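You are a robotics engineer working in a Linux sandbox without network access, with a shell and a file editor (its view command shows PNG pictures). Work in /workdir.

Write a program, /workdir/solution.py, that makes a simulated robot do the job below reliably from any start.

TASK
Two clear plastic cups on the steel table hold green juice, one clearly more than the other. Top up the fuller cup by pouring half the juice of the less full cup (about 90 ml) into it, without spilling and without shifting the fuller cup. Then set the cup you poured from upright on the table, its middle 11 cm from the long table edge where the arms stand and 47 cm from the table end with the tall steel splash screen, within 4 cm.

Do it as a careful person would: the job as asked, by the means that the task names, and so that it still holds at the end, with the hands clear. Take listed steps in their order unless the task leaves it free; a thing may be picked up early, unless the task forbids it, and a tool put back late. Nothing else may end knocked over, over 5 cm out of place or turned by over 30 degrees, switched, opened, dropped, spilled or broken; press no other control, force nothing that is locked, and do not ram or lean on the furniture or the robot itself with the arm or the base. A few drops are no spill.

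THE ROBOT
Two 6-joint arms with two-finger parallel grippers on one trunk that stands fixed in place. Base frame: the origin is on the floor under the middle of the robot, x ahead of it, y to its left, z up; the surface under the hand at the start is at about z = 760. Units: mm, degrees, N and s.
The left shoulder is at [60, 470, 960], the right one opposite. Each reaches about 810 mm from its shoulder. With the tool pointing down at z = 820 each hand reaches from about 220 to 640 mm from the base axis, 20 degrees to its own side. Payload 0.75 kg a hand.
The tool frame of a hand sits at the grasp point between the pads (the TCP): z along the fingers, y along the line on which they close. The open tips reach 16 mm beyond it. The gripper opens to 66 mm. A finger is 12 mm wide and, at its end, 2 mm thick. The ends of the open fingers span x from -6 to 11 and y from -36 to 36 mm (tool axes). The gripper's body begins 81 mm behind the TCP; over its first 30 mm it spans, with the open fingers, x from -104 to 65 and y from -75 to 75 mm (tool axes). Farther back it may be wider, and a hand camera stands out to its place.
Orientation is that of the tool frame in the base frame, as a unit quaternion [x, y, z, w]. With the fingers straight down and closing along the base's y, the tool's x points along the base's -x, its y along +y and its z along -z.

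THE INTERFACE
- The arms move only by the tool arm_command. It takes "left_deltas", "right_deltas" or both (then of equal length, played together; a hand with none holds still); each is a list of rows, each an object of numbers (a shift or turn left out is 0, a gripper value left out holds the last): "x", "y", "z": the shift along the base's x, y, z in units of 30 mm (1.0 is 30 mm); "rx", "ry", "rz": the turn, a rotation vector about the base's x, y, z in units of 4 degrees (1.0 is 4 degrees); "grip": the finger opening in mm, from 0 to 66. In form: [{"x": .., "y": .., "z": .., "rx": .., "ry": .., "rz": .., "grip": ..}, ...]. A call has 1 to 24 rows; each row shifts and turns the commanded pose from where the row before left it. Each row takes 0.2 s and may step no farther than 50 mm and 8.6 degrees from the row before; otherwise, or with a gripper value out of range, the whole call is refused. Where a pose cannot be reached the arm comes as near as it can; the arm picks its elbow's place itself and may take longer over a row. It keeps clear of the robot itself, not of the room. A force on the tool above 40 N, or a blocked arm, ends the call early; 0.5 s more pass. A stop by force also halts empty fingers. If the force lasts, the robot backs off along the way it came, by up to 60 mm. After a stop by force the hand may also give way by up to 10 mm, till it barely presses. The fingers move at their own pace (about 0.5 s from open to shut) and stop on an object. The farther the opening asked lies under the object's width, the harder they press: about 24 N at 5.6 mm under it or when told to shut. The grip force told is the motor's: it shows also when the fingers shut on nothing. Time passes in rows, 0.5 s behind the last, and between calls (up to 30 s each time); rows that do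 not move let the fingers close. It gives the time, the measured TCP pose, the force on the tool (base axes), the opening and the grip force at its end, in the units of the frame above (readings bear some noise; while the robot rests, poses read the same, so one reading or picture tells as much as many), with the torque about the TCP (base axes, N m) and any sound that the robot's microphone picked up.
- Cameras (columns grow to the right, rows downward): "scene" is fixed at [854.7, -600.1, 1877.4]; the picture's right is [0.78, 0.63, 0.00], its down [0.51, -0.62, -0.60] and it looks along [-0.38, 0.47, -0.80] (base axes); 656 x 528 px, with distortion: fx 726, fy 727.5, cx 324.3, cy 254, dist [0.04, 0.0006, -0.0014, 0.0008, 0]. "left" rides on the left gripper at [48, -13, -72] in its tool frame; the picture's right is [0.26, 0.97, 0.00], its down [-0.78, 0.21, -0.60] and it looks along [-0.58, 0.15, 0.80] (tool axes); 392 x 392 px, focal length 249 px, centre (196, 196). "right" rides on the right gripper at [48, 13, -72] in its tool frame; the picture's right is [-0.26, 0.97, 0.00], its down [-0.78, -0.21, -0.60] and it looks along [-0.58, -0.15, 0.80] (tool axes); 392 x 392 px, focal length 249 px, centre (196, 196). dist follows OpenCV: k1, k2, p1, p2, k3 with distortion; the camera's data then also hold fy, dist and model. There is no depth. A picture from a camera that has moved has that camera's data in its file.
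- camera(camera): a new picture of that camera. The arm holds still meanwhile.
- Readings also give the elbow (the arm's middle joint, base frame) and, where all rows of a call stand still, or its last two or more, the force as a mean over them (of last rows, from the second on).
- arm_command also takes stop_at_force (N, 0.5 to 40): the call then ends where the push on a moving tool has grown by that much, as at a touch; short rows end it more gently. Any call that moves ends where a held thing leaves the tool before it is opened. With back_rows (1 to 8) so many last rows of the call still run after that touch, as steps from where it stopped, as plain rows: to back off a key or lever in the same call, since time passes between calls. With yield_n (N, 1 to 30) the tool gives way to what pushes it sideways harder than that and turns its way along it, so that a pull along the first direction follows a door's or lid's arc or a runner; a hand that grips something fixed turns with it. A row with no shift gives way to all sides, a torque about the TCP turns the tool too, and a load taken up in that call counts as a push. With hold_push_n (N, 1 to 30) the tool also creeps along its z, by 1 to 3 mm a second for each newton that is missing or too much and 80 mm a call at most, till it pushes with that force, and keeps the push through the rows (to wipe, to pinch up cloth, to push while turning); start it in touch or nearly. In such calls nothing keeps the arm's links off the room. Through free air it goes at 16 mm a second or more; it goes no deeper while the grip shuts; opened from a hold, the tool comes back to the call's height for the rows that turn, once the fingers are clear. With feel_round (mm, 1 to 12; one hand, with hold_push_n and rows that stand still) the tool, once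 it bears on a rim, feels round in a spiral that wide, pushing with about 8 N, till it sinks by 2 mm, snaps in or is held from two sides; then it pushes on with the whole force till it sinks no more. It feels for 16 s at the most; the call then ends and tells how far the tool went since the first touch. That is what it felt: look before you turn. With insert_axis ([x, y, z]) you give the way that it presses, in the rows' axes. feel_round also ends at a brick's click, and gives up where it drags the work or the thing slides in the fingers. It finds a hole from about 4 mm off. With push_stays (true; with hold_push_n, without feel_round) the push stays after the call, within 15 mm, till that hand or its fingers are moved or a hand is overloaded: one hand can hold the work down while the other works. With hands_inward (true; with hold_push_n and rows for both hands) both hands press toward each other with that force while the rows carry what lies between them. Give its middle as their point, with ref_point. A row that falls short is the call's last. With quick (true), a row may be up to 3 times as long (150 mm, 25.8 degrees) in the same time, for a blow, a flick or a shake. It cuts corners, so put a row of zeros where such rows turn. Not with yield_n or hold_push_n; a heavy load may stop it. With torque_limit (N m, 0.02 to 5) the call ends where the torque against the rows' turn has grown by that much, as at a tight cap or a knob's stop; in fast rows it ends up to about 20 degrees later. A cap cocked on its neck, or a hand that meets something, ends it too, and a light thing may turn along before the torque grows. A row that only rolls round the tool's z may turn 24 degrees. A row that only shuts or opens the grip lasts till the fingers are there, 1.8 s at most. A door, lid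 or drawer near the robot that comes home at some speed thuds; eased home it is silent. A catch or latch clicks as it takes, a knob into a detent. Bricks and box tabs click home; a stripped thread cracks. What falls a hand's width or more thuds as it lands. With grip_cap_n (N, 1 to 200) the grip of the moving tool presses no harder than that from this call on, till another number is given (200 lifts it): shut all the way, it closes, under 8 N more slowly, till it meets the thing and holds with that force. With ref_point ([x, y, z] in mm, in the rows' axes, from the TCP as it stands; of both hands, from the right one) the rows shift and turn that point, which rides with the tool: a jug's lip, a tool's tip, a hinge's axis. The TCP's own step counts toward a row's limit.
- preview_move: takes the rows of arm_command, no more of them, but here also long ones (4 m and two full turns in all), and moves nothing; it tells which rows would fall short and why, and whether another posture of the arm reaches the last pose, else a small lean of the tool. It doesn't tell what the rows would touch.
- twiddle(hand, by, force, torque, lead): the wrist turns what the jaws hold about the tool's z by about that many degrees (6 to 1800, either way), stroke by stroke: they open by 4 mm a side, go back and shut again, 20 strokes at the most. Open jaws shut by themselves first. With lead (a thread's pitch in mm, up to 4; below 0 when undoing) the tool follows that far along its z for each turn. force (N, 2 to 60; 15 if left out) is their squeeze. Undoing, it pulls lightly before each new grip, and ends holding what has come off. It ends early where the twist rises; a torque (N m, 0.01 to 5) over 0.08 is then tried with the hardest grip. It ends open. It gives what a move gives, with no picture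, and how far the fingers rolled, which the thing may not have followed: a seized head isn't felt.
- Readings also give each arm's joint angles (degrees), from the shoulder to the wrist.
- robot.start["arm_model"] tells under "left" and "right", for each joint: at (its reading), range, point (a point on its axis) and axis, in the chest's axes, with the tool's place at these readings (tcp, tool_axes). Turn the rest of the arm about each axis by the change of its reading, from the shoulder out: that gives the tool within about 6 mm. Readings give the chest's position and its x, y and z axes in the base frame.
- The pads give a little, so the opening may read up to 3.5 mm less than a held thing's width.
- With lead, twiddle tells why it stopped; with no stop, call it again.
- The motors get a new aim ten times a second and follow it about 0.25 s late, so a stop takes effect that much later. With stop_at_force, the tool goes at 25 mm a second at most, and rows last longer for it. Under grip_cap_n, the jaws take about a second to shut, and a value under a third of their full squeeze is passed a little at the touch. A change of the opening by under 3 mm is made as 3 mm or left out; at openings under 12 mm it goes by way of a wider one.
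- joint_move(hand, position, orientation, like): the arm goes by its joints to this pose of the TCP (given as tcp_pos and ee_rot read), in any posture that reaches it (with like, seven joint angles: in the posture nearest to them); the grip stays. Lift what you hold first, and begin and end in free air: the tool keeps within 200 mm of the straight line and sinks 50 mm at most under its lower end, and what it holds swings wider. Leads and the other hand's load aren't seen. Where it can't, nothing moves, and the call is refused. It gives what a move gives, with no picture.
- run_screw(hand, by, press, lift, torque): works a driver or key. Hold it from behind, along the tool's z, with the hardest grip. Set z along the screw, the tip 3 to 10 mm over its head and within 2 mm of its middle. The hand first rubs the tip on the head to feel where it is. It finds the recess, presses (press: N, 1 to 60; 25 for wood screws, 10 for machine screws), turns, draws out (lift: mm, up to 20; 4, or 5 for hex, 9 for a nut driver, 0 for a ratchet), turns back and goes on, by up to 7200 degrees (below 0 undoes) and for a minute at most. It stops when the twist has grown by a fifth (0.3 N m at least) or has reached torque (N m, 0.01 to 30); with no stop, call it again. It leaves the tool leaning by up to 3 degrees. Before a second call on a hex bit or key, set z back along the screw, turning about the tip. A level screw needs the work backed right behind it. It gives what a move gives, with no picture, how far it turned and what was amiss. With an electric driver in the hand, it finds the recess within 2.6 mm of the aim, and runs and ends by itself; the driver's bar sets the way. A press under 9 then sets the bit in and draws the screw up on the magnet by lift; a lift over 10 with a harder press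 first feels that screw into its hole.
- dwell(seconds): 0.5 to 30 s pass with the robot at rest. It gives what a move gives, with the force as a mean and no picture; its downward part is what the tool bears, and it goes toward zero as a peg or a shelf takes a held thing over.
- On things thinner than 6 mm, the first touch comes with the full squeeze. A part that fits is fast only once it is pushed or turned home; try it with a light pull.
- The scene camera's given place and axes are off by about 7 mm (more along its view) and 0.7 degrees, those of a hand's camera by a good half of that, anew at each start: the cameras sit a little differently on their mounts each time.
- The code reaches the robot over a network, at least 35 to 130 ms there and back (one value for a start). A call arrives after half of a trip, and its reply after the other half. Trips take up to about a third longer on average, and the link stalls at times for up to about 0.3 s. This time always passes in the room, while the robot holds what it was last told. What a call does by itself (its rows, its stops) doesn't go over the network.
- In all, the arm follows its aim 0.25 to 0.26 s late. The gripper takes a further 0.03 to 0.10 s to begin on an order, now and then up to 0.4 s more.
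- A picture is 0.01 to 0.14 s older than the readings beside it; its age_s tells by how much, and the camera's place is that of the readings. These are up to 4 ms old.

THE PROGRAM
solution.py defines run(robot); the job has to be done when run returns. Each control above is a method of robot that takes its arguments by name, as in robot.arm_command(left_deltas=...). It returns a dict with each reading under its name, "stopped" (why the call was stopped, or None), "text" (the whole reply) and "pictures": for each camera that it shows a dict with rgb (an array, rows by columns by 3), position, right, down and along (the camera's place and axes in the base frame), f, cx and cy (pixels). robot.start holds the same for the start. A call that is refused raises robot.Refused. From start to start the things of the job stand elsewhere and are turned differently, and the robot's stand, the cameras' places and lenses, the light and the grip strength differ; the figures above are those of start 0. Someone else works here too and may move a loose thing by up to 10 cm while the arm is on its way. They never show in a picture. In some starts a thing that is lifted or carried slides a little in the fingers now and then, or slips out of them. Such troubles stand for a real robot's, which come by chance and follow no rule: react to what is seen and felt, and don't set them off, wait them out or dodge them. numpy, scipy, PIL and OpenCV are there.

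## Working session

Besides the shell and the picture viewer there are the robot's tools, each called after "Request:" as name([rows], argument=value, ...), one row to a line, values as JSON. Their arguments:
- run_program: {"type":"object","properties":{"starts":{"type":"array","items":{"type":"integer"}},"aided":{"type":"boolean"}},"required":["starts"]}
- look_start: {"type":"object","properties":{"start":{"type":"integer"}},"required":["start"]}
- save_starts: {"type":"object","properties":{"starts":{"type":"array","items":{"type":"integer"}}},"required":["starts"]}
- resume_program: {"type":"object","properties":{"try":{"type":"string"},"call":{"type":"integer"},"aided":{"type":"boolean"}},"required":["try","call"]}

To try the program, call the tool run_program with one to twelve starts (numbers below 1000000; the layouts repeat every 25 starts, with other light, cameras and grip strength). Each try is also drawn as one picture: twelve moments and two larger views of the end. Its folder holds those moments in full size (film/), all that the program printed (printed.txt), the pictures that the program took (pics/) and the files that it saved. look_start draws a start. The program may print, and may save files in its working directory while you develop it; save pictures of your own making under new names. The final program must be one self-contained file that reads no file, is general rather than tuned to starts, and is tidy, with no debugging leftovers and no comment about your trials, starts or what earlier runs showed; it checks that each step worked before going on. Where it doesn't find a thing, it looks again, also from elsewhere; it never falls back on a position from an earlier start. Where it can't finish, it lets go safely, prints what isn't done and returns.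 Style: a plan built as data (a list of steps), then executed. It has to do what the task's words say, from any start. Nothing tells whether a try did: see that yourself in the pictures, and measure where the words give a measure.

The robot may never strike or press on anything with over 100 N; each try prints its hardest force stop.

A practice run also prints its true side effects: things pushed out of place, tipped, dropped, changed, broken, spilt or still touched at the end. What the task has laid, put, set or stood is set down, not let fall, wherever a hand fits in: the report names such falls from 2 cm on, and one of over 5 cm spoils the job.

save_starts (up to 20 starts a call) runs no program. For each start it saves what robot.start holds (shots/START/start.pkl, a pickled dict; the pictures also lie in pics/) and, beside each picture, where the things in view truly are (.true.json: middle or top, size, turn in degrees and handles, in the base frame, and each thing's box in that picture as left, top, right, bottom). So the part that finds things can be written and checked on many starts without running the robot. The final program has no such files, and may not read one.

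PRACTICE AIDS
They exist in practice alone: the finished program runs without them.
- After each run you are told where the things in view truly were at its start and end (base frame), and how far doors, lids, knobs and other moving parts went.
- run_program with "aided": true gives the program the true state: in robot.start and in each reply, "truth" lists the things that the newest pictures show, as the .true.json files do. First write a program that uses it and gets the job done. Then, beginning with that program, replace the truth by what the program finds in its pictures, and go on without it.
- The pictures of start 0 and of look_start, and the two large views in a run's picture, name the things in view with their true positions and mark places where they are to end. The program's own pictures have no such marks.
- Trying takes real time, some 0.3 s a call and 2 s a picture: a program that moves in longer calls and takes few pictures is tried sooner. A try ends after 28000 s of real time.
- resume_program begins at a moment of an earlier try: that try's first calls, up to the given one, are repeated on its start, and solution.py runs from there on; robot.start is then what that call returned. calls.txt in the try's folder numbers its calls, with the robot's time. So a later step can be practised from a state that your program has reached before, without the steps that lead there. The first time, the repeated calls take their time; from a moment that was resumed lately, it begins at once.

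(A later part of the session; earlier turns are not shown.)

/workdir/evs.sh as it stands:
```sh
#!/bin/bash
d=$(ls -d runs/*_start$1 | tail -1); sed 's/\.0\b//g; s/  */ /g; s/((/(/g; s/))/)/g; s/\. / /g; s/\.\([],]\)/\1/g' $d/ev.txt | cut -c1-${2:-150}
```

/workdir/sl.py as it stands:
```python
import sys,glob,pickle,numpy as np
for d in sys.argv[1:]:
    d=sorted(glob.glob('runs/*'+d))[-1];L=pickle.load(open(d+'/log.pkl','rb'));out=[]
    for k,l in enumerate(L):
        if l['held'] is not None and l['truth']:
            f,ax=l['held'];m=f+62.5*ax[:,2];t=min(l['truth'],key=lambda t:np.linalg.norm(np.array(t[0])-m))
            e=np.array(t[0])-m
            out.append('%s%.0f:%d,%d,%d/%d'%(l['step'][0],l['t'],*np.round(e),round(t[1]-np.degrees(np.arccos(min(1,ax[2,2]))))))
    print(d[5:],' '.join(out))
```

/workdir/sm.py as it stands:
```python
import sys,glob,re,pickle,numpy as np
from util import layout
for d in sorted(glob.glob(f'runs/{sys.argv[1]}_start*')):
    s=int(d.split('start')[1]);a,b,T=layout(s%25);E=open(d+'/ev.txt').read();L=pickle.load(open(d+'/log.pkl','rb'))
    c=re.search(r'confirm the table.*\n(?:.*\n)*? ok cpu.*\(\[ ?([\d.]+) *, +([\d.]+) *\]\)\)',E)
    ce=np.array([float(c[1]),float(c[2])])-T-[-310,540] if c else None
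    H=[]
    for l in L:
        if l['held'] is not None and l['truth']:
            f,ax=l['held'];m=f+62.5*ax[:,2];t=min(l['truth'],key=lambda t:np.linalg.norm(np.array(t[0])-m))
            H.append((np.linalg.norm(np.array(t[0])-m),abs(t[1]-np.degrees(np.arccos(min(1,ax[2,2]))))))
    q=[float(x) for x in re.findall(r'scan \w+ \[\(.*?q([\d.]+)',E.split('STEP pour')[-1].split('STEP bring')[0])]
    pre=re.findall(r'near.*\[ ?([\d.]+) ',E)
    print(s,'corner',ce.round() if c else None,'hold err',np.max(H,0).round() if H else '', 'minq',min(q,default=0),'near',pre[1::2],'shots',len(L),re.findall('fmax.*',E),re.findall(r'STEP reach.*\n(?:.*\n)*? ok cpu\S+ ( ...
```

Request:
run_program(starts=[619,620,623,624,606,614,607,609,611,617,621,622], aided=true)

```text
start 619: the program ran to its end; ended at 157 s after 71 calls; force stops 0; side effects: none; picture: runs/015_start619/film.png
truly, at the start (base frame, mm): plastic cup middle [480.0, 100.0, 823.0], turned 163.0 degrees; plastic cup middle [469.0, -99.0, 823.0], turned -70.0 degrees; steel table top [560.0, 0.0, 760.0], turned -90.0 degrees; right juicer latch middle [489.0, 183.0, 890.0], turned to 0.0 degrees (shut 0.0, open 28.0); juicer lid middle [512.0, 267.0, 947.0], turned -90.0 degrees; pulp lump middle [408.0, 251.0, 795.0], turned 160.0 degrees; pulp box middle [406.0, 267.0, 805.0], turned -90.0 degrees; pulp lump middle [405.0, 271.0, 792.0], turned 99.0 degrees; juicer strainer middle [540.0, 261.0, 889.0], turned -90.0 degrees; pulp lump middle [408.0, 279.0, 780.0], turned -89.0 degrees; left juicer latch middle [489.0, 351.0, 890.0], turned to 0.0 degrees (shut 0.0, open 28.0); juicer middle [534.0, 267.0, 835.0], turned -90.0 degrees; wiping cloth middle [382.0, -298.0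, 777.0], its own corners [[401.0, -363.0, 761.0], [460.0, -290.0, 763.0], [374.0, -202.0, 761.0], [334.0, -320.0, 761.0]], 23% lying open
truly, at the end (base frame, mm): plastic cup middle [359.0, 70.0, 823.0], turned 125.0 degrees; plastic cup middle [469.0, -99.0, 823.0], turned -70.0 degrees; steel table top [560.0, 0.0, 760.0], turned -90.0 degrees; juicer lid middle [512.0, 267.0, 947.0], turned -90.0 degrees; right juicer latch middle [489.0, 183.0, 890.0], turned to 0.0 degrees (shut 0.0, open 28.0); pulp lump middle [408.0, 251.0, 795.0], turned 160.0 degrees; wiping cloth middle [382.0, -298.0, 777.0], its own corners [[401.0, -363.0, 761.0], [460.0, -290.0, 763.0], [374.0, -202.0, 761.0], [334.0, -320.0, 761.0]], 23% lying open; left juicer latch middle [489.0, 351.0, 890.0], turned to 0.0 degrees (shut 0.0, open 28.0); pulp box middle [406.0, 267.0, 805.0], turned -90.0 degrees; pulp lump middle [409.0, 250.0, 779.0], turned -39.0 degrees; pulp lump middle [438.0, 249.0, 789.0], turned -108.0 degrees; juicer strainer middle [540.0, 261.0, 889.0], turned -90.0 degrees; yellow power lead middle [445.0, 530.0, 1003.0]; pulp lump middle [436.0, 252.0, 778.0], turned 62.0 degrees; juicer middle [534.0, 267.0, 835.0], turned -90.0 degrees; film roll middle [406.0, -612.0, 1152.0], turned to -0.0 degrees (shut 0.0, open 360.0)
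truly, parts that move: right juicer latch turns from 0 (shut) to 28 (open) degrees: 0 at the start, 0 to 0 on the way, 0 at the end; left juicer latch turns from 0 (shut) to 28 (open) degrees: 0 at the start, 0 to 0 on the way, 0 at the end; juicer speed dial turns from 0 (shut) to 90 (open) degrees: 0 at the start, 0 to 0 on the way, 0 at the end; film roll turns from 0 (shut) to 360 (open) degrees: -0 at the start, -0 to -0 on the way, -0 at the end
poured 78 ml of 169 ml
the cup stands 2 mm from its place

start 620: the program ran to its end; ended at 182 s after 77 calls; force stops 0; side effects: none; picture: runs/015_start620/film.png
truly, at the start (base frame, mm): plastic cup middle [316.0, 108.0, 823.0], turned 24.0 degrees; plastic cup middle [403.0, -52.0, 823.0], turned 14.0 degrees; steel table top [560.0, 50.0, 760.0], turned -90.0 degrees; juicer lid middle [512.0, 317.0, 947.0], turned -90.0 degrees; right juicer latch middle [489.0, 233.0, 890.0], turned to 0.0 degrees (shut 0.0, open 28.0); wiping cloth middle [382.0, -248.0, 777.0], its own corners [[401.0, -313.0, 761.0], [460.0, -240.0, 763.0], [374.0, -152.0, 761.0], [334.0, -270.0, 761.0]], 23% lying open; left juicer latch middle [489.0, 401.0, 890.0], turned to 0.0 degrees (shut 0.0, open 28.0); juicer strainer middle [540.0, 311.0, 889.0], turned -90.0 degrees; pulp lump middle [408.0, 300.0, 795.0], turned 160.0 degrees; pulp box middle [407.0, 317.0, 805.0], turned -90.0 degrees; juicer middle [534.0, 317.0, 835.0], turned -90.0 degrees; yellow power lead middle [445.0, 580.0, 1003.0]; measuring jug middle [585.0, -313.0, 875.0], turned 69.0 degrees
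truly, at the end (base frame, mm): plastic cup middle [363.0, 121.0, 823.0], turned -24.0 degrees; plastic cup middle [403.0, -52.0, 823.0], turned 14.0 degrees; steel table top [560.0, 50.0, 760.0], turned -90.0 degrees; juicer lid middle [512.0, 317.0, 947.0], turned -90.0 degrees; right juicer latch middle [489.0, 233.0, 890.0], turned to 0.0 degrees (shut 0.0, open 28.0); pulp lump middle [408.0, 300.0, 795.0], turned 160.0 degrees; wiping cloth middle [382.0, -248.0, 777.0], its own corners [[401.0, -313.0, 761.0], [460.0, -240.0, 763.0], [374.0, -152.0, 761.0], [334.0, -270.0, 761.0]], 23% lying open; pulp lump middle [405.0, 321.0, 792.0], turned 99.0 degrees; pulp box middle [407.0, 317.0, 805.0], turned -90.0 degrees; pulp lump middle [409.0, 300.0, 779.0], turned -39.0 degrees; film roll middle [406.0, -562.0, 1152.0], turned to -0.0 degrees (shut 0.0, open 360.0); left juicer latch middle [489.0, 401.0, 890.0], turned to 0.0 degrees (shut 0.0, open 28.0); pulp lump middle [408.0, 329.0, 780.0], turned -89.0 degrees; pulp lump middle [437.0, 329.0, 797.0], turned -149.0 degrees; pulp lump middle [438.0, 299.0, 789.0], turned -108.0 degrees; juicer strainer middle [540.0, 311.0, 889.0], turned -90.0 degrees
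truly, parts that move: right juicer latch turns from 0 (shut) to 28 (open) degrees: 0 at the start, 0 to 0 on the way, 0 at the end; left juicer latch turns from 0 (shut) to 28 (open) degrees: 0 at the start, 0 to 0 on the way, 0 at the end; juicer speed dial turns from 0 (shut) to 90 (open) degrees: 0 at the start, 0 to 0 on the way, 0 at the end; film roll turns from 0 (shut) to 360 (open) degrees: -0 at the start, -0 to -0 on the way, -0 at the end; tool drawer slides from 0 (shut) to 340 (open) mm: 0 at the start, 0 to 0 on the way, 0 at the end
poured 87 ml of 172 ml
the cup stands 3 mm from its place

start 623: the program ran to its end; ended at 189 s after 80 calls; force stops 0; side effects: none; picture: runs/015_start623/film.png
truly, at the start (base frame, mm): plastic cup middle [388.0, 43.0, 823.0], turned -121.0 degrees; plastic cup middle [456.0, -92.0, 823.0], turned 84.0 degrees; steel table top [610.0, 50.0, 760.0], turned -90.0 degrees; right juicer latch middle [539.0, 233.0, 890.0], turned to 0.0 degrees (shut 0.0, open 28.0); wiping cloth middle [432.0, -248.0, 777.0], its own corners [[451.0, -313.0, 761.0], [510.0, -240.0, 763.0], [424.0, -152.0, 761.0], [384.0, -270.0, 761.0]], 23% lying open; juicer lid middle [562.0, 317.0, 947.0], turned -90.0 degrees; pulp lump middle [458.0, 300.0, 795.0], turned 160.0 degrees; pulp box middle [457.0, 317.0, 805.0], turned -90.0 degrees; pulp lump middle [459.0, 300.0, 779.0], turned -39.0 degrees; juicer strainer middle [590.0, 311.0, 889.0], turned -90.0 degrees; left juicer latch middle [539.0, 401.0, 890.0], turned to 0.0 degrees (shut 0.0, open 28.0)
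truly, at the end (base frame, mm): plastic cup middle [416.0, 133.0, 823.0], turned -68.0 degrees; plastic cup middle [456.0, -92.0, 823.0], turned 84.0 degrees; steel table top [610.0, 50.0, 760.0], turned -90.0 degrees; right juicer latch middle [539.0, 233.0, 890.0], turned to 0.0 degrees (shut 0.0, open 28.0); juicer lid middle [562.0, 317.0, 947.0], turned -90.0 degrees; wiping cloth middle [432.0, -248.0, 777.0], its own corners [[451.0, -313.0, 761.0], [510.0, -240.0, 763.0], [424.0, -152.0, 761.0], [384.0, -270.0, 761.0]], 23% lying open; pulp lump middle [458.0, 300.0, 795.0], turned 160.0 degrees; pulp lump middle [455.0, 321.0, 792.0], turned 99.0 degrees; pulp box middle [457.0, 317.0, 805.0], turned -90.0 degrees; pulp lump middle [459.0, 300.0, 779.0], turned -39.0 degrees; film roll middle [456.0, -562.0, 1152.0], turned to -0.0 degrees (shut 0.0, open 360.0); pulp lump middle [488.0, 299.0, 789.0], turned -108.0 degrees; left juicer latch middle [539.0, 401.0, 890.0], turned to 0.0 degrees (shut 0.0, open 28.0); sealer plate middle [441.0, -562.0, 944.0], slid to -0.0 (shut 0.0, open 26.0); pulp lump middle [486.0, 301.0, 778.0], turned 62.0 degrees; cup sealer middle [452.0, -558.0, 970.0], turned -90.0 degrees
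truly, parts that move: right juicer latch turns from 0 (shut) to 28 (open) degrees: 0 at the start, 0 to 0 on the way, 0 at the end; left juicer latch turns from 0 (shut) to 28 (open) degrees: 0 at the start, 0 to 0 on the way, 0 at the end; film roll turns from 0 (shut) to 360 (open) degrees: -0 at the start, -0 to -0 on the way, -0 at the end; tool drawer slides from 0 (shut) to 340 (open) mm: 0 at the start, 0 to 0 on the way, 0 at the end; sealer plate slides from 0 (shut) to 26 (open) mm: -0 at the start, -0 to -0 on the way, -0 at the end
poured 89 ml of 175 ml
the cup stands 7 mm from its place

start 624: the program ran to its end; ended at 188 s after 82 calls; force stops 0; side effects: none; picture: runs/015_start624/film.png
truly, at the start (base frame, mm): plastic cup middle [507.0, 127.0, 823.0], turned 10.0 degrees; plastic cup middle [417.0, -93.0, 823.0], turned 176.0 degrees; steel table top [560.0, 50.0, 760.0], turned -90.0 degrees; right juicer latch middle [489.0, 233.0, 890.0], turned to 0.0 degrees (shut 0.0, open 28.0); juicer lid middle [512.0, 317.0, 947.0], turned -90.0 degrees; pulp lump middle [408.0, 300.0, 795.0], turned 160.0 degrees; juicer strainer middle [540.0, 311.0, 889.0], turned -90.0 degrees; pulp box middle [407.0, 317.0, 805.0], turned -90.0 degrees; left juicer latch middle [489.0, 401.0, 890.0], turned to 0.0 degrees (shut 0.0, open 28.0); wiping cloth middle [382.0, -248.0, 777.0], its own corners [[401.0, -313.0, 761.0], [460.0, -240.0, 763.0], [374.0, -152.0, 761.0], [334.0, -270.0, 761.0]], 23% lying open; juicer middle [534.0, 317.0, 835.0], turned -90.0 degrees; yellow power lead middle [445.0, 580.0, 1003.0]; measuring jug middle [585.0, -313.0, 875.0], turned 69.0 degrees; plastic cup middle [685.0, -36.0, 914.0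], turned 75.0 degrees; plastic cup middle [541.0, 454.0, 823.0], turned 110.0 degrees
truly, at the end (base frame, mm): plastic cup middle [364.0, 121.0, 823.0], turned 38.0 degrees; plastic cup middle [417.0, -93.0, 823.0], turned 176.0 degrees; steel table top [560.0, 50.0, 760.0], turned -90.0 degrees; juicer lid middle [512.0, 317.0, 947.0], turned -90.0 degrees; right juicer latch middle [489.0, 233.0, 890.0], turned to 0.0 degrees (shut 0.0, open 28.0); wiping cloth middle [382.0, -248.0, 777.0], its own corners [[401.0, -313.0, 761.0], [460.0, -240.0, 763.0], [374.0, -152.0, 761.0], [334.0, -270.0, 761.0]], 23% lying open; left juicer latch middle [489.0, 401.0, 890.0], turned to 0.0 degrees (shut 0.0, open 28.0); film roll middle [406.0, -562.0, 1152.0], turned to -0.0 degrees (shut 0.0, open 360.0); juicer strainer middle [540.0, 311.0, 889.0], turned -90.0 degrees; cup sealer middle [402.0, -558.0, 970.0], turned -90.0 degrees; juicer middle [534.0, 317.0, 835.0], turned -90.0 degrees; yellow power lead middle [445.0, 580.0, 1003.0]; measuring jug middle [585.0, -313.0, 875.0], turned 69.0 degrees; sealer drawer middle [366.0, -562.0, 822.0], slid to 0.0 (shut 0.0, open 125.0)
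truly, parts that move: right juicer latch turns from 0 (shut) to 28 (open) degrees: 0 at the start, 0 to 0 on the way, 0 at the end; left juicer latch turns from 0 (shut) to 28 (open) degrees: 0 at the start, 0 to 0 on the way, 0 at the end; juicer speed dial turns from 0 (shut) to 90 (open) degrees: 0 at the start, 0 to 0 on the way, 0 at the end; film roll turns from 0 (shut) to 360 (open) degrees: -0 at the start, -0 to -0 on the way, -0 at the end; sealer drawer slides from 0 (shut) to 125 (open) mm: 0 at the start, 0 to 0 on the way, 0 at the end
poured 94 ml of 173 ml
the cup stands 2 mm from its place

start 606: the program ran to its end; ended at 261 s after 118 calls; force stops 0; side effects: none; picture: runs/015_start606/film.png
truly, at the start (base frame, mm): plastic cup middle [391.0, 170.0, 823.0], turned 173.0 degrees; plastic cup middle [440.0, -40.0, 823.0], turned 122.0 degrees; steel table top [560.0, 50.0, 760.0], turned -90.0 degrees; juicer lid middle [512.0, 317.0, 947.0], turned -90.0 degrees; right juicer latch middle [489.0, 233.0, 890.0], turned to 0.0 degrees (shut 0.0, open 28.0); left juicer latch middle [489.0, 401.0, 890.0], turned to 0.0 degrees (shut 0.0, open 28.0); juicer strainer middle [540.0, 311.0, 889.0], turned -90.0 degrees; pulp box middle [407.0, 317.0, 805.0], turned -90.0 degrees; juicer middle [534.0, 317.0, 835.0], turned -90.0 degrees; yellow power lead middle [445.0, 580.0, 1003.0]; wiping cloth middle [382.0, -248.0, 777.0], its own corners [[401.0, -313.0, 761.0], [460.0, -240.0, 763.0], [374.0, -152.0, 761.0], [334.0, -270.0, 761.0]], 23% lying open; plastic cup middle [541.0, 454.0, 823.0], turned 110.0 degrees; juicer speed dial middle [633.0, 373.0, 830.0], turned to 0.0 degrees (shut 0.0, open 90.0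); plastic cup middle [685.0, -36.0, 914.0], turned 75.0 degrees; plastic cup middle [685.0, -36.0, 884.0], turned 75.0 degrees
truly, at the end (base frame, mm): plastic cup middle [366.0, 120.0, 823.0], turned 166.0 degrees; plastic cup middle [440.0, -40.0, 823.0], turned 122.0 degrees; steel table top [560.0, 50.0, 760.0], turned -90.0 degrees; juicer lid middle [512.0, 317.0, 947.0], turned -90.0 degrees; right juicer latch middle [489.0, 233.0, 890.0], turned to 0.0 degrees (shut 0.0, open 28.0); pulp lump middle [408.0, 300.0, 795.0], turned 160.0 degrees; wiping cloth middle [382.0, -248.0, 777.0], its own corners [[401.0, -313.0, 761.0], [460.0, -240.0, 763.0], [374.0, -152.0, 761.0], [334.0, -270.0, 761.0]], 23% lying open; pulp lump middle [405.0, 321.0, 792.0], turned 99.0 degrees; pulp box middle [407.0, 317.0, 805.0], turned -90.0 degrees; pulp lump middle [409.0, 300.0, 779.0], turned -39.0 degrees; left juicer latch middle [489.0, 401.0, 890.0], turned to 0.0 degrees (shut 0.0, open 28.0); film roll middle [406.0, -562.0, 1152.0], turned to -0.0 degrees (shut 0.0, open 360.0); pulp lump middle [408.0, 329.0, 780.0], turned -89.0 degrees; pulp lump middle [437.0, 329.0, 797.0], turned -149.0 degrees; pulp lump middle [438.0, 299.0, 789.0], turned -108.0 degrees; juicer strainer middle [540.0, 311.0, 889.0], turned -90.0 degrees
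truly, parts that move: right juicer latch turns from 0 (shut) to 28 (open) degrees: 0 at the start, 0 to 0 on the way, 0 at the end; left juicer latch turns from 0 (shut) to 28 (open) degrees: 0 at the start, 0 to 0 on the way, 0 at the end; juicer speed dial turns from 0 (shut) to 90 (open) degrees: 0 at the start, 0 to 0 on the way, 0 at the end; film roll turns from 0 (shut) to 360 (open) degrees: -0 at the start, -0 to -0 on the way, -0 at the end
pour: the cup hung by the fingertips
poured 83 ml of 171 ml
the cup stands 5 mm from its place

start 614: the program ran to its end; ended at 180 s after 76 calls; force stops 0; side effects: none; picture: runs/015_start614/film.png
truly, at the start (base frame, mm): plastic cup middle [382.0, 136.0, 823.0], turned 129.0 degrees; plastic cup middle [448.0, -22.0, 823.0], turned 131.0 degrees; steel table top [610.0, 100.0, 760.0], turned -90.0 degrees; right juicer latch middle [539.0, 283.0, 890.0], turned to 0.0 degrees (shut 0.0, open 28.0); juicer lid middle [562.0, 367.0, 947.0], turned -90.0 degrees; pulp lump middle [458.0, 350.0, 795.0], turned 160.0 degrees; pulp box middle [457.0, 367.0, 805.0], turned -90.0 degrees; juicer strainer middle [590.0, 361.0, 889.0], turned -90.0 degrees; pulp lump middle [455.0, 371.0, 792.0], turned 99.0 degrees; juicer middle [584.0, 367.0, 835.0], turned -90.0 degrees; wiping cloth middle [432.0, -198.0, 777.0], its own corners [[451.0, -263.0, 761.0], [510.0, -190.0, 763.0], [424.0, -102.0, 761.0], [384.0, -220.0, 761.0]], 23% lying open
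truly, at the end (base frame, mm): plastic cup middle [416.0, 182.0, 823.0], turned 108.0 degrees; plastic cup middle [448.0, -22.0, 823.0], turned 131.0 degrees; steel table top [610.0, 100.0, 760.0], turned -90.0 degrees; film roll middle [456.0, -512.0, 1152.0], turned to -0.0 degrees (shut 0.0, open 360.0); sealer plate middle [441.0, -512.0, 944.0], slid to -0.0 (shut 0.0, open 26.0); wiping cloth middle [432.0, -198.0, 777.0], its own corners [[451.0, -263.0, 761.0], [510.0, -190.0, 763.0], [424.0, -102.0, 761.0], [384.0, -220.0, 761.0]], 23% lying open; cup sealer middle [452.0, -508.0, 970.0], turned -90.0 degrees; juicer lid middle [562.0, 367.0, 947.0], turned -90.0 degrees; pulp lump middle [458.0, 350.0, 795.0], turned 160.0 degrees; pulp lump middle [455.0, 371.0, 792.0], turned 99.0 degrees; pulp box middle [457.0, 367.0, 805.0], turned -90.0 degrees; sealer drawer middle [416.0, -512.0, 822.0], slid to 0.0 (shut 0.0, open 125.0); juicer strainer middle [590.0, 361.0, 889.0], turned -90.0 degrees
truly, parts that move: right juicer latch turns from 0 (shut) to 28 (open) degrees: 0 at the start, 0 to 0 on the way, 0 at the end; left juicer latch turns from 0 (shut) to 28 (open) degrees: 0 at the start, 0 to 0 on the way, 0 at the end; film roll turns from 0 (shut) to 360 (open) degrees: -0 at the start, -0 to -0 on the way, -0 at the end; sealer drawer slides from 0 (shut) to 125 (open) mm: 0 at the start, 0 to 0 on the way, 0 at the end; tool drawer slides from 0 (shut) to 340 (open) mm: 0 at the start, 0 to 0 on the way, 0 at the end; sealer plate slides from 0 (shut) to 26 (open) mm: -0 at the start, -0 to -0 on the way, -0 at the end
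poured 90 ml of 171 ml
the cup stands 2 mm from its place

start 607: the program ran to its end; ended at 264 s after 123 calls; force stops 0; side effects: none; picture: runs/015_start607/film.png
truly, at the start (base frame, mm): plastic cup middle [508.0, 54.0, 823.0], turned -131.0 degrees; plastic cup middle [440.0, -129.0, 823.0], turned 125.0 degrees; steel table top [560.0, 0.0, 760.0], turned -90.0 degrees; right juicer latch middle [489.0, 183.0, 890.0], turned to 0.0 degrees (shut 0.0, open 28.0); juicer lid middle [512.0, 267.0, 947.0], turned -90.0 degrees; pulp lump middle [408.0, 250.0, 795.0], turned 160.0 degrees; pulp box middle [407.0, 267.0, 805.0], turned -90.0 degrees; pulp lump middle [405.0, 271.0, 792.0], turned 99.0 degrees; juicer strainer middle [540.0, 261.0, 889.0], turned -90.0 degrees; wiping cloth middle [382.0, -298.0, 777.0], its own corners [[401.0, -363.0, 761.0], [460.0, -290.0, 763.0], [374.0, -202.0, 761.0], [334.0, -320.0, 761.0]], 23% lying open; juicer middle [534.0, 267.0, 835.0], turned -90.0 degrees; plastic cup middle [685.0, -86.0, 914.0], turned 75.0 degrees
truly, at the end (base frame, mm): plastic cup middle [366.0, 73.0, 823.0], turned -160.0 degrees; plastic cup middle [440.0, -129.0, 823.0], turned 125.0 degrees; steel table top [560.0, 0.0, 760.0], turned -90.0 degrees; juicer lid middle [512.0, 267.0, 947.0], turned -90.0 degrees; right juicer latch middle [489.0, 183.0, 890.0], turned to 0.0 degrees (shut 0.0, open 28.0); pulp lump middle [408.0, 250.0, 795.0], turned 160.0 degrees; pulp lump middle [405.0, 271.0, 792.0], turned 99.0 degrees; pulp box middle [407.0, 267.0, 805.0], turned -90.0 degrees; wiping cloth middle [382.0, -298.0, 777.0], its own corners [[401.0, -363.0, 761.0], [460.0, -290.0, 763.0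], [374.0, -202.0, 761.0], [334.0, -320.0, 761.0]], 23% lying open; pulp lump middle [409.0, 250.0, 779.0], turned -39.0 degrees; pulp lump middle [408.0, 279.0, 780.0], turned -89.0 degrees; pulp lump middle [437.0, 279.0, 797.0], turned -149.0 degrees; pulp lump middle [438.0, 249.0, 789.0], turned -108.0 degrees; juicer strainer middle [540.0, 261.0, 889.0], turned -90.0 degrees; pulp lump middle [437.0, 282.0, 782.0], turned 10.0 degrees; juicer middle [534.0, 267.0, 835.0], turned -90.0 degrees
truly, parts that move: right juicer latch turns from 0 (shut) to 28 (open) degrees: 0 at the start, 0 to 0 on the way, 0 at the end; left juicer latch turns from 0 (shut) to 28 (open) degrees: 0 at the start, 0 to 0 on the way, 0 at the end; film roll turns from 0 (shut) to 360 (open) degrees: -0 at the start, -0 to -0 on the way, -0 at the end; tool drawer slides from 0 (shut) to 340 (open) mm: 0 at the start, 0 to 0 on the way, 0 at the end
pour: the cup hung by the fingertips
poured 86 ml of 171 ml
the cup stands 3 mm from its place

start 609: the program ran to its end; ended at 201 s after 87 calls; force stops 0; side effects: none; picture: runs/015_start609/film.png
truly, at the start (base frame, mm): plastic cup middle [328.0, 99.0, 823.0], turned -1.0 degrees; plastic cup middle [404.0, -51.0, 823.0], turned -178.0 degrees; steel table top [560.0, 50.0, 760.0], turned -90.0 degrees; right juicer latch middle [489.0, 233.0, 890.0], turned to 0.0 degrees (shut 0.0, open 28.0); juicer lid middle [512.0, 317.0, 947.0], turned -90.0 degrees; pulp lump middle [408.0, 300.0, 795.0], turned 160.0 degrees; juicer strainer middle [540.0, 311.0, 889.0], turned -90.0 degrees; pulp box middle [407.0, 317.0, 805.0], turned -90.0 degrees; left juicer latch middle [489.0, 401.0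, 890.0], turned to 0.0 degrees (shut 0.0, open 28.0); juicer middle [534.0, 317.0, 835.0], turned -90.0 degrees; wiping cloth middle [382.0, -248.0, 777.0], its own corners [[401.0, -313.0, 761.0], [460.0, -240.0, 763.0], [374.0, -152.0, 761.0], [334.0, -270.0, 761.0]], 23% lying open; plastic cup middle [685.0, -36.0, 914.0], turned 75.0 degrees; yellow power lead middle [445.0, 580.0, 1003.0]; plastic cup middle [685.0, -36.0, 884.0], turned 75.0 degrees; measuring jug middle [585.0, -313.0, 875.0], turned 69.0 degrees
truly, at the end (base frame, mm): plastic cup middle [373.0, 115.0, 823.0], turned -18.0 degrees; plastic cup middle [404.0, -51.0, 823.0], turned -178.0 degrees; steel table top [560.0, 50.0, 760.0], turned -90.0 degrees; juicer lid middle [512.0, 317.0, 947.0], turned -90.0 degrees; right juicer latch middle [489.0, 233.0, 890.0], turned to 0.0 degrees (shut 0.0, open 28.0); pulp lump middle [408.0, 300.0, 795.0], turned 160.0 degrees; wiping cloth middle [382.0, -248.0, 777.0], its own corners [[401.0, -313.0, 761.0], [460.0, -240.0, 763.0], [374.0, -152.0, 761.0], [334.0, -270.0, 761.0]], 23% lying open; pulp lump middle [405.0, 321.0, 792.0], turned 99.0 degrees; pulp box middle [407.0, 317.0, 805.0], turned -90.0 degrees; pulp lump middle [409.0, 300.0, 779.0], turned -39.0 degrees; film roll middle [406.0, -562.0, 1152.0], turned to -0.0 degrees (shut 0.0, open 360.0); left juicer latch middle [489.0, 401.0, 890.0], turned to 0.0 degrees (shut 0.0, open 28.0); pulp lump middle [408.0, 329.0, 780.0], turned -89.0 degrees; pulp lump middle [437.0, 329.0, 797.0], turned -149.0 degrees; pulp lump middle [438.0, 299.0, 789.0], turned -108.0 degrees; juicer strainer middle [540.0, 311.0, 889.0], turned -90.0 degrees
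truly, parts that move: right juicer latch turns from 0 (shut) to 28 (open) degrees: 0 at the start, 0 to 0 on the way, 0 at the end; left juicer latch turns from 0 (shut) to 28 (open) degrees: 0 at the start, 0 to 0 on the way, 0 at the end; juicer speed dial turns from 0 (shut) to 90 (open) degrees: 0 at the start, 0 to 0 on the way, 0 at the end; film roll turns from 0 (shut) to 360 (open) degrees: -0 at the start, -0 to -0 on the way, -0 at the end
poured 92 ml of 170 ml
the cup stands 3 mm from its place

start 611: the program ran to its end; ended at 174 s after 73 calls; force stops 0; side effects: none; picture: runs/015_start611/film.png
truly, at the start (base frame, mm): plastic cup middle [465.0, 32.0, 823.0], turned 56.0 degrees; plastic cup middle [501.0, -115.0, 823.0], turned 42.0 degrees; steel table top [660.0, 0.0, 760.0], turned -90.0 degrees; right juicer latch middle [589.0, 183.0, 890.0], turned to 0.0 degrees (shut 0.0, open 28.0); juicer lid middle [612.0, 267.0, 947.0], turned -90.0 degrees; pulp lump middle [508.0, 250.0, 795.0], turned 160.0 degrees; wiping cloth middle [482.0, -298.0, 777.0], its own corners [[501.0, -363.0, 761.0], [560.0, -290.0, 763.0], [474.0, -202.0, 761.0], [434.0, -320.0, 761.0]], 23% lying open; pulp lump middle [505.0, 271.0, 792.0], turned 99.0 degrees; pulp box middle [507.0, 267.0, 805.0], turned -90.0 degrees; pulp lump middle [509.0, 250.0, 779.0], turned -39.0 degrees
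truly, at the end (base frame, mm): plastic cup middle [466.0, 65.0, 823.0], turned 77.0 degrees; plastic cup middle [501.0, -115.0, 823.0], turned 42.0 degrees; steel table top [660.0, 0.0, 760.0], turned -90.0 degrees; pulp lump middle [508.0, 250.0, 795.0], turned 160.0 degrees; pulp lump middle [505.0, 271.0, 792.0], turned 99.0 degrees; juicer lid middle [612.0, 267.0, 947.0], turned -90.0 degrees; pulp box middle [507.0, 267.0, 805.0], turned -90.0 degrees; wiping cloth middle [482.0, -298.0, 777.0], its own corners [[501.0, -363.0, 761.0], [560.0, -290.0, 763.0], [474.0, -202.0, 761.0], [434.0, -320.0, 761.0]], 23% lying open; right juicer latch middle [589.0, 183.0, 890.0], turned to 0.0 degrees (shut 0.0, open 28.0); pulp lump middle [509.0, 250.0, 779.0], turned -39.0 degrees; left juicer latch middle [589.0, 351.0, 890.0], turned to 0.0 degrees (shut 0.0, open 28.0); pulp lump middle [538.0, 249.0, 789.0], turned -108.0 degrees; pulp lump middle [536.0, 251.0, 778.0], turned 62.0 degrees
truly, parts that move: right juicer latch turns from 0 (shut) to 28 (open) degrees: 0 at the start, 0 to 0 on the way, 0 at the end; left juicer latch turns from 0 (shut) to 28 (open) degrees: 0 at the start, 0 to 0 on the way, 0 at the end; juicer speed dial turns from 0 (shut) to 90 (open) degrees: 0 at the start, 0 to 0 on the way, 0 at the end; tool drawer slides from 0 (shut) to 340 (open) mm: 0 at the start, 0 to 0 on the way, 0 at the end; sealer plate slides from 0 (shut) to 26 (open) mm: -0 at the start, -0 to -0 on the way, -0 at the end
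poured 87 ml of 173 ml
the cup stands 5 mm from its place

start 617: the program ran to its end; ended at 241 s after 89 calls; force stops 0; side effects: none; picture: runs/015_start617/film.png
truly, at the start (base frame, mm): plastic cup middle [555.0, 205.0, 823.0], turned 178.0 degrees; plastic cup middle [439.0, -7.0, 823.0], turned -46.0 degrees; steel table top [610.0, 100.0, 760.0], turned -90.0 degrees; juicer lid middle [562.0, 367.0, 947.0], turned -90.0 degrees; left juicer latch middle [539.0, 451.0, 890.0], turned to 0.0 degrees (shut 0.0, open 28.0); right juicer latch middle [539.0, 283.0, 890.0], turned to 0.0 degrees (shut 0.0, open 28.0); juicer strainer middle [590.0, 361.0, 889.0], turned -90.0 degrees; yellow power lead middle [495.0, 630.0, 1003.0]; pulp box middle [457.0, 367.0, 805.0], turned -90.0 degrees; juicer middle [584.0, 367.0, 835.0], turned -90.0 degrees; plastic cup middle [591.0, 504.0, 823.0], turned 110.0 degrees; wiping cloth middle [432.0, -198.0, 777.0], its own corners [[451.0, -263.0, 761.0], [510.0, -190.0, 763.0], [424.0, -102.0, 761.0], [384.0, -220.0, 761.0]], 23% lying open; juicer speed dial middle [683.0, 423.0, 830.0], turned to 0.0 degrees (shut 0.0, open 90.0); plastic cup middle [743.0, 367.0, 823.0], turned 90.0 degrees
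truly, at the end (base frame, mm): plastic cup middle [411.0, 152.0, 823.0], turned 98.0 degrees; plastic cup middle [439.0, -7.0, 823.0], turned -46.0 degrees; steel table top [610.0, 100.0, 760.0], turned -90.0 degrees; film roll middle [456.0, -512.0, 1152.0], turned to -0.0 degrees (shut 0.0, open 360.0); sealer plate middle [441.0, -512.0, 944.0], slid to -0.0 (shut 0.0, open 26.0); right juicer latch middle [539.0, 283.0, 890.0], turned to 0.0 degrees (shut 0.0, open 28.0); wiping cloth middle [432.0, -198.0, 777.0], its own corners [[451.0, -263.0, 761.0], [510.0, -190.0, 763.0], [424.0, -102.0, 761.0], [384.0, -220.0, 761.0]], 23% lying open; cup sealer middle [452.0, -508.0, 970.0], turned -90.0 degrees; juicer lid middle [562.0, 367.0, 947.0], turned -90.0 degrees; pulp box middle [457.0, 367.0, 805.0], turned -90.0 degrees; sealer drawer middle [416.0, -512.0, 822.0], slid to 0.0 (shut 0.0, open 125.0); left juicer latch middle [539.0, 451.0, 890.0], turned to 0.0 degrees (shut 0.0, open 28.0); juicer strainer middle [590.0, 361.0, 889.0], turned -90.0 degrees
truly, parts that move: left juicer latch turns from 0 (shut) to 28 (open) degrees: 0 at the start, 0 to 0 on the way, 0 at the end; right juicer latch turns from 0 (shut) to 28 (open) degrees: 0 at the start, 0 to 0 on the way, 0 at the end; juicer speed dial turns from 0 (shut) to 90 (open) degrees: 0 at the start, 0 to 0 on the way, 0 at the end; film roll turns from 0 (shut) to 360 (open) degrees: -0 at the start, -0 to -0 on the way, -0 at the end; tool drawer slides from 0 (shut) to 340 (open) mm: 0 at the start, 0 to 0 on the way, 0 at the end; sealer plate slides from 0 (shut) to 26 (open) mm: -0 at the start, -0 to -0 on the way, -0 at the end; sealer drawer slides from 0 (shut) to 125 (open) mm: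 0 at the start, 0 to 0 on the way, 0 at the end
poured 88 ml of 169 ml
the cup stands 3 mm from its place

start 621: the program ran to its end; ended at 216 s after 97 calls; force stops 0; side effects: none; picture: runs/015_start621/film.png
truly, at the start (base frame, mm): plastic cup middle [410.0, -46.0, 823.0], turned -31.0 degrees; plastic cup middle [597.0, -156.0, 823.0], turned -158.0 degrees; steel table top [660.0, -50.0, 760.0], turned -90.0 degrees; right juicer latch middle [589.0, 133.0, 890.0], turned to 0.0 degrees (shut 0.0, open 28.0); juicer lid middle [612.0, 217.0, 947.0], turned -90.0 degrees; pulp lump middle [508.0, 201.0, 795.0], turned 160.0 degrees; pulp lump middle [505.0, 221.0, 792.0], turned 99.0 degrees; pulp box middle [506.0, 217.0, 805.0], turned -90.0 degrees; pulp lump middle [509.0, 200.0, 779.0], turned -39.0 degrees; pulp lump middle [508.0, 229.0, 780.0], turned -89.0 degrees; left juicer latch middle [589.0, 301.0, 890.0], turned to 0.0 degrees (shut 0.0, open 28.0); juicer strainer middle [640.0, 211.0, 889.0], turned -90.0 degrees
truly, at the end (base frame, mm): plastic cup middle [461.0, 24.0, 823.0], turned 28.0 degrees; plastic cup middle [597.0, -156.0, 823.0], turned -158.0 degrees; steel table top [660.0, -50.0, 760.0], turned -90.0 degrees; pulp lump middle [505.0, 221.0, 792.0], turned 99.0 degrees; pulp lump middle [508.0, 201.0, 795.0], turned 160.0 degrees; juicer lid middle [612.0, 217.0, 947.0], turned -90.0 degrees; pulp box middle [506.0, 217.0, 805.0], turned -90.0 degrees; wiping cloth middle [482.0, -348.0, 777.0], its own corners [[501.0, -413.0, 761.0], [560.0, -340.0, 763.0], [474.0, -252.0, 761.0], [434.0, -370.0, 761.0]], 23% lying open; pulp lump middle [508.0, 229.0, 780.0], turned -89.0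 degrees; pulp lump middle [509.0, 200.0, 779.0], turned -39.0 degrees; right juicer latch middle [589.0, 133.0, 890.0], turned to 0.0 degrees (shut 0.0, open 28.0); pulp lump middle [538.0, 199.0, 789.0], turned -108.0 degrees
truly, parts that move: right juicer latch turns from 0 (shut) to 28 (open) degrees: 0 at the start, 0 to 0 on the way, 0 at the end; left juicer latch turns from 0 (shut) to 28 (open) degrees: 0 at the start, 0 to 0 on the way, 0 at the end; tool drawer slides from 0 (shut) to 340 (open) mm: 0 at the start, 0 to 0 on the way, 0 at the end
pour: the fuller cup is not seen where it was
poured 90 ml of 171 ml
the cup stands 5 mm from its place

start 622: the program ran to its end; ended at 170 s after 73 calls; force stops 0; side effects: none; picture: runs/015_start622/film.png
truly, at the start (base frame, mm): plastic cup middle [449.0, 79.0, 823.0], turned -9.0 degrees; plastic cup middle [465.0, -61.0, 823.0], turned -17.0 degrees; steel table top [560.0, 50.0, 760.0], turned -90.0 degrees; right juicer latch middle [489.0, 233.0, 890.0], turned to 0.0 degrees (shut 0.0, open 28.0); juicer lid middle [512.0, 317.0, 947.0], turned -90.0 degrees; wiping cloth middle [382.0, -248.0, 777.0], its own corners [[401.0, -313.0, 761.0], [460.0, -240.0, 763.0], [374.0, -152.0, 761.0], [334.0, -270.0, 761.0]], 23% lying open; pulp box middle [407.0, 317.0, 805.0], turned -90.0 degrees; juicer strainer middle [540.0, 311.0, 889.0], turned -90.0 degrees; left juicer latch middle [489.0, 401.0, 890.0], turned to 0.0 degrees (shut 0.0, open 28.0); juicer middle [534.0, 317.0, 835.0], turned -90.0 degrees; measuring jug middle [585.0, -313.0, 875.0], turned 69.0 degrees
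truly, at the end (base frame, mm): plastic cup middle [365.0, 125.0, 823.0], turned 26.0 degrees; plastic cup middle [465.0, -61.0, 823.0], turned -17.0 degrees; steel table top [560.0, 50.0, 760.0], turned -90.0 degrees; juicer lid middle [512.0, 317.0, 947.0], turned -90.0 degrees; right juicer latch middle [489.0, 233.0, 890.0], turned to 0.0 degrees (shut 0.0, open 28.0); pulp lump middle [408.0, 300.0, 795.0], turned 160.0 degrees; wiping cloth middle [382.0, -248.0, 777.0], its own corners [[401.0, -313.0, 761.0], [460.0, -240.0, 763.0], [374.0, -152.0, 761.0], [334.0, -270.0, 761.0]], 23% lying open; pulp lump middle [405.0, 321.0, 792.0], turned 99.0 degrees; pulp box middle [407.0, 317.0, 805.0], turned -90.0 degrees; pulp lump middle [409.0, 300.0, 779.0], turned -39.0 degrees; film roll middle [406.0, -562.0, 1152.0], turned to -0.0 degrees (shut 0.0, open 360.0); pulp lump middle [408.0, 329.0, 780.0], turned -89.0 degrees; pulp lump middle [437.0, 329.0, 797.0], turned -149.0 degrees; pulp lump middle [438.0, 299.0, 789.0], turned -108.0 degrees; juicer strainer middle [540.0, 311.0, 889.0], turned -90.0 degrees; pulp lump middle [437.0, 332.0, 782.0], turned 10.0 degrees
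truly, parts that move: right juicer latch turns from 0 (shut) to 28 (open) degrees: 0 at the start, 0 to 0 on the way, 0 at the end; left juicer latch turns from 0 (shut) to 28 (open) degrees: 0 at the start, 0 to 0 on the way, 0 at the end; film roll turns from 0 (shut) to 360 (open) degrees: -0 at the start, -0 to -0 on the way, -0 at the end
poured 84 ml of 171 ml
the cup stands 3 mm from its place
```

```bash
cd /workdir; python3 sm.py 015; for s in 619 624; do echo == $s; ./evs.sh $s | sed -n '/STEP pour/,/STEP bring/p' | grep -v "^ shot" | cut -c1-130 | tail -24; done; echo == 621; ./evs.sh 621 | grep -B12 FAILED | cut -c1-150;  python3 sl.py 606 607 619 624
```

```text
606 corner [-1. -3.] hold err [29.  8.] minq 0.73 near ['86.8', '79.2'] shots 34 ['fmax 26 el 42'] ["('right', (15.0), 'pitch 42')"]
607 corner [0. 0.] hold err [29.  9.] minq 0.74 near ['76.4', '72.2'] shots 34 ['fmax 26 el 60'] ["('right', (15.0), 'pitch 33')"]
609 corner [ 13. -10.] hold err [9. 5.] minq 0.86 near ['87.5'] shots 29 ['fmax 22 el 46'] ["('right', (15.0), 'pitch 42')"]
611 corner [ 4. -5.] hold err [13.  5.] minq 0.76 near ['80.6'] shots 25 ['fmax 25 el 64'] ["('right', (-45.0), 'pitch 42')"]
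614 corner [ 8. 16.] hold err [18.  4.] minq 0.69 near ['66.7'] shots 26 ['fmax 25 el 33'] ["('left', (-30.0), 'pitch 42')"]
617 corner [  0. -24.] hold err [14.  5.] minq 0.66 near ['72.2'] shots 31 ['fmax 26 el 40'] ["('left', (75.0), 'pitch 33')"]
619 corner [-5.  5.] hold err [9. 1.] minq 0.63 near ['87.5'] shots 25 ['fmax 32 el 56'] ["('right', (-15.0), 'pitch 50')"]
620 corner [-1.  2.] hold err [13.  3.] minq 0.89 near ['83.3'] shots 27 ['fmax 26 el 62'] ["('right', (30.0), 'pitch 42')"]
621 corner [ 3. -1.] hold err [10.  2.] minq 0.74 near ['81.9'] shots 34 ['fmax 29 el 61'] ["('right', (-60.0), 'pitch 42')"]
622 corner [6. 1.] hold err [10.  5.] minq 0.75 near ['72.2'] shots 27 ['fmax 29 el 54'] ["('right', (-30.0), 'pitch 42')"]
623 corner [4. 4.] hold err [25.  8.] minq 0.86 near ['68.1'] shots 27 ['fmax 24 el 60'] ["('right', (-60.0), 'pitch 50')"]
624 corner [ 2. -0.] hold err [15.  6.] minq 0.72 near ['77.4'] shots 28 ['fmax 25 el 61'] ["('left', (-60.0), 'pitch 50')"]
== 619
 scan left [([466.6, -93.6, 849.8]), 'L73.6 q0.66')]
 held [387.7 -45.2 920.8] tilt 44.4 ([-2.1, -1.2, 0.3]), 'a2 d2.2 L48.2 q0.62') gap 8.1 poured 0
 held [387.7 -45.2 920.8] tilt 44.4 ([-2.1, -1.2, 0.3]), 'a2 d2.2 L48.2 q0.62') gap 8.1 poured 0
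 scan left [([466.8, -93.9, 849.7]), 'L73.7 q0.66')]
 held [386.1 -46.3 925.6] tilt 58.9 ([ 3.4, -3.1, 0.9]), 'a2 d0.5 L42.3 q0.68') gap 8.1 poured -2
 scan left [([466.6, -93.6, 849.8]), 'L73.5 q0.63')]
 held [385 -45.3 926.4] tilt 61.2 ([ 2.1, -1.3, 1.6]), 'a2 d0.7 L40.5 q0.65') gap 8.1 poured -2
 scan left [([461 , -85.7, 853 ]), 'L75.7 q0.72')]
 held [386.3 -45.5 929.2] tilt 63.3 ([ 1.6, -0.5, 1 ]), 'a2 d0.6 L38.6 q0.60') gap 8.1 poured 7
 scan left [([460.7, -85.1, 853.3]), 'L78 q0.72')]
 held [385.8 -45.9 927.9] tilt 64.8 ([ 1.7, -1.1, 1.6]), 'a2 d0.4 L32.3 q0.63') gap 8.1 poured 18
 scan left [([461.2, -85.7, 852.8]), 'L82.7 q0.74')]
 held [386.2 -44.4 931.2] tilt 67.6 ([ 1.7, -1 , 1.5]), 'a2 d0.8 L24.2 q0.70') gap 8.1 poured 40
 scan left [([461.7, -86.1, 852.3]), 'L86.9 q0.69')]
 held [386.9 -47.4 930.7] tilt 69.2 ([ 2.1, -1.8, 1.3]), 'a2 d0.6 L11.9 q0.72') gap 8.1 poured 61
 scan left [([460.7, -85.1, 852.6]), 'L89.5 q0.70')]
 held [388 -45.8 933.6] tilt 70.3 ([ 1.9, -2.1, 1.3]), 'a2 d0.5 L5.5 q0.66') gap 7.9 poured 74
 scan left [([461.2, -85.3, 852.8]), 'L91.5 q0.69')]
 ok cpu16 
STEP check the pour t127
 scan left [([467.3, -94 , 849.5]), 'L90.3 q0.81')]
 held [357.3 -29 849.7] tilt 0.7 ([2 , 3.1, 2.7]), 'a4 d0.3 L29.3 q0.73') gap 7.9 poured 78
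 ok cpu1.5 
STEP bring t127
== 624
 held [495.3 -44.5 925.2] tilt 60.6 None gap 7.2 poured -1
 scan right [([413.9, -94.1, 850.8]), 'L75.3 q0.76')]
 held [494.9 -46.1 926.2] tilt 62.6 ([3 , 2.2, 1.2]), 'a2 d1 L39 q0.60') gap 7.2 poured 5
 scan right [([413.8, -94.4, 851 ]), 'L79.3 q0.84')]
 held [496.7 -45.2 929.8] tilt 65.1 None gap 7.2 poured 24
 scan right [([413.8, -94.4, 851.3]), 'L83.2 q0.83')]
 held [495.3 -45.8 933.1] tilt 66.8 None gap 7.2 poured 42
 scan right [([413.8, -94.4, 851.4]), 'L87.7 q0.87')]
 held [494 -46.7 931.4] tilt 69 ([3.3, 3.4, 0.9]), 'a2 d2.1 L16.5 q0.56') gap 7.1 poured 64
 scan right [([413.8, -94.3, 851.2]), 'L90.4 q0.81')]
 held [494 -45.6 929.4] tilt 69.7 None gap 7 poured 77
 scan right [([413.7, -94.3, 851.4]), 'L91.2 q0.84')]
 held [493.1 -46.2 928.4] tilt 69.6 None gap 7 poured 81
 scan right [([414.4, -93.7, 850.7]), 'L91.2 q0.87')]
 held [493.2 -46.5 929.1] tilt 69.6 ([2 , 2 , 1.4]), 'a2 d2 L8.9 q0.56') gap 7 poured 81
 scan right [([414 , -94.1, 851.1]), 'L91.4 q0.83')]
 held [493.7 -45.8 929.4] tilt 70 ([2 , 2.1, 1.8]), 'a2 d2.1 L6.5 q0.55') gap 7 poured 83
 scan right [([414 , -94.4, 851.4]), 'L92.8 q0.85')]
 ok cpu20.5 
STEP check the pour t149
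 scan right [([414.3, -93.8, 850.8]), 'L93.8 q0.88')]
 held [524.7 -27.8 853.4] tilt 0.7 None gap 6.2 poured 94
 ok cpu2.8 
STEP bring t149
== 621
 held [539.6 -46.6 854.2] tilt 0.2 ([-2.2, -1.9, -0.5]), 'a3 d2.2 L52.5 q0.76') gap 7.4 poured 0
 shot 11 left t86 [([541, -55, 889], 25), ([597, -156, 823], 0)]
 held [547.3 -60.1 889.7] tilt 24.2 ([-0.1, -2.1, -0.5]), 'a1 d1 L51.1 q0.65') gap 7.4 poured 0
 held [547.3 -60.1 889.7] tilt 24.2 ([-0.1, -2.1, -0.5]), 'a1 d1 L51.1 q0.65') gap 7.4 poured 0
 shot 12 left t90 [([549, -71, 922], 45), ([597, -156, 823], 0)]
 scan left [([ 602.3, -159.2, 850.8]), 'L74.6 q0.46')]
 held [555.1 -76.6 920.3] tilt 44.4 ([ 1 , -1.7, 1.2]), 'a2 d1.3 L48.2 q0.69') gap 7.4 poured 0
 held [555.1 -76.6 920.3] tilt 44.4 ([ 1 , -1.7, 1.2]), 'a2 d1.3 L48.2 q0.69') gap 7.4 poured 0
 shot 13 left t97 [([550, -70, 928], 58), ([597, -156, 823], 0)]
 scan left []
 shot 14 left t97 [([550, -70, 928], 58), ([597, -156, 823], 0)]
 scan left [([ 602.8, -160 , 850.2]), 'L74.6 q0.40')]
FAILED the fuller cup is not seen where it was
015_start606 c88:10,-10,-25/5 p96:2,-5,-29/8 p107:3,3,-3/0 p108:4,1,0/0 c160:-1,0,-17/0 p168:1,2,-17/5 p172:-1,-2,-2/-1 p176:0,0,1/1 p184:2,0,0/-1 p187:1,0,0/-1 p191:1,0,2/-1 p194:1,1,1/-1 p198:1,0,1/-1 p202:2,1,1/-1 p206:1,0,2/-1 p209:1,0,2/-1 p212:1,0,0/-1 c222:3,-2,0/1 s237:1,-2,0/0 s239:4,0,1/0
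015_start607 c85:-4,14,-25/6 p92:5,11,-26/9 p104:2,2,1/4 p107:3,2,1/3 c158:-5,-5,-1/-2 p164:-8,2,-1/3 p170:1,-2,-1/-1 p174:4,-1,-2/-1 p182:2,-1,1/-1 p186:2,-1,0/-1 p190:2,0,0/-1 p194:2,0,0/0 p198:2,-1,-1/-1 p202:2,0,0/-1 p205:2,-1,0/-1 p208:2,0,-1/-1 p211:1,-1,0/0 p215:2,-1,1/0 c225:1,3,3/0 s240:0,3,2/0 s242:2,1,0/-1
015_start619 c68:0,-5,-5/0 p76:1,-2,-3/1 p81:-1,-6,0/1 p85:0,-6,1/1 p92:3,-5,2/0 p96:3,-5,3/0 p100:3,-4,2/0 p104:2,-4,2/0 p107:3,-5,2/-1 p111:2,-5,2/0 p114:2,-4,1/0 p118:3,-4,1/-1 c127:5,-5,2/-1 s133:4,-7,0/0 s135:5,-7,2/0
015_start624 c79:-1,5,-8/0 p86:4,7,-7/3 p92:12,3,-4/3 p97:8,5,0/1 p104:7,3,1/1 p108:7,3,1/1 p112:7,3,2/1 p116:6,3,1/1 p119:7,4,2/1 p123:7,3,2/1 p126:6,3,2/1 p129:7,3,3/1 p132:7,3,2/1 p135:6,3,3/1 p138:7,3,1/1 c149:11,-1,-1/4 s162:9,11,-3/6 s165:1,6,1/2
```

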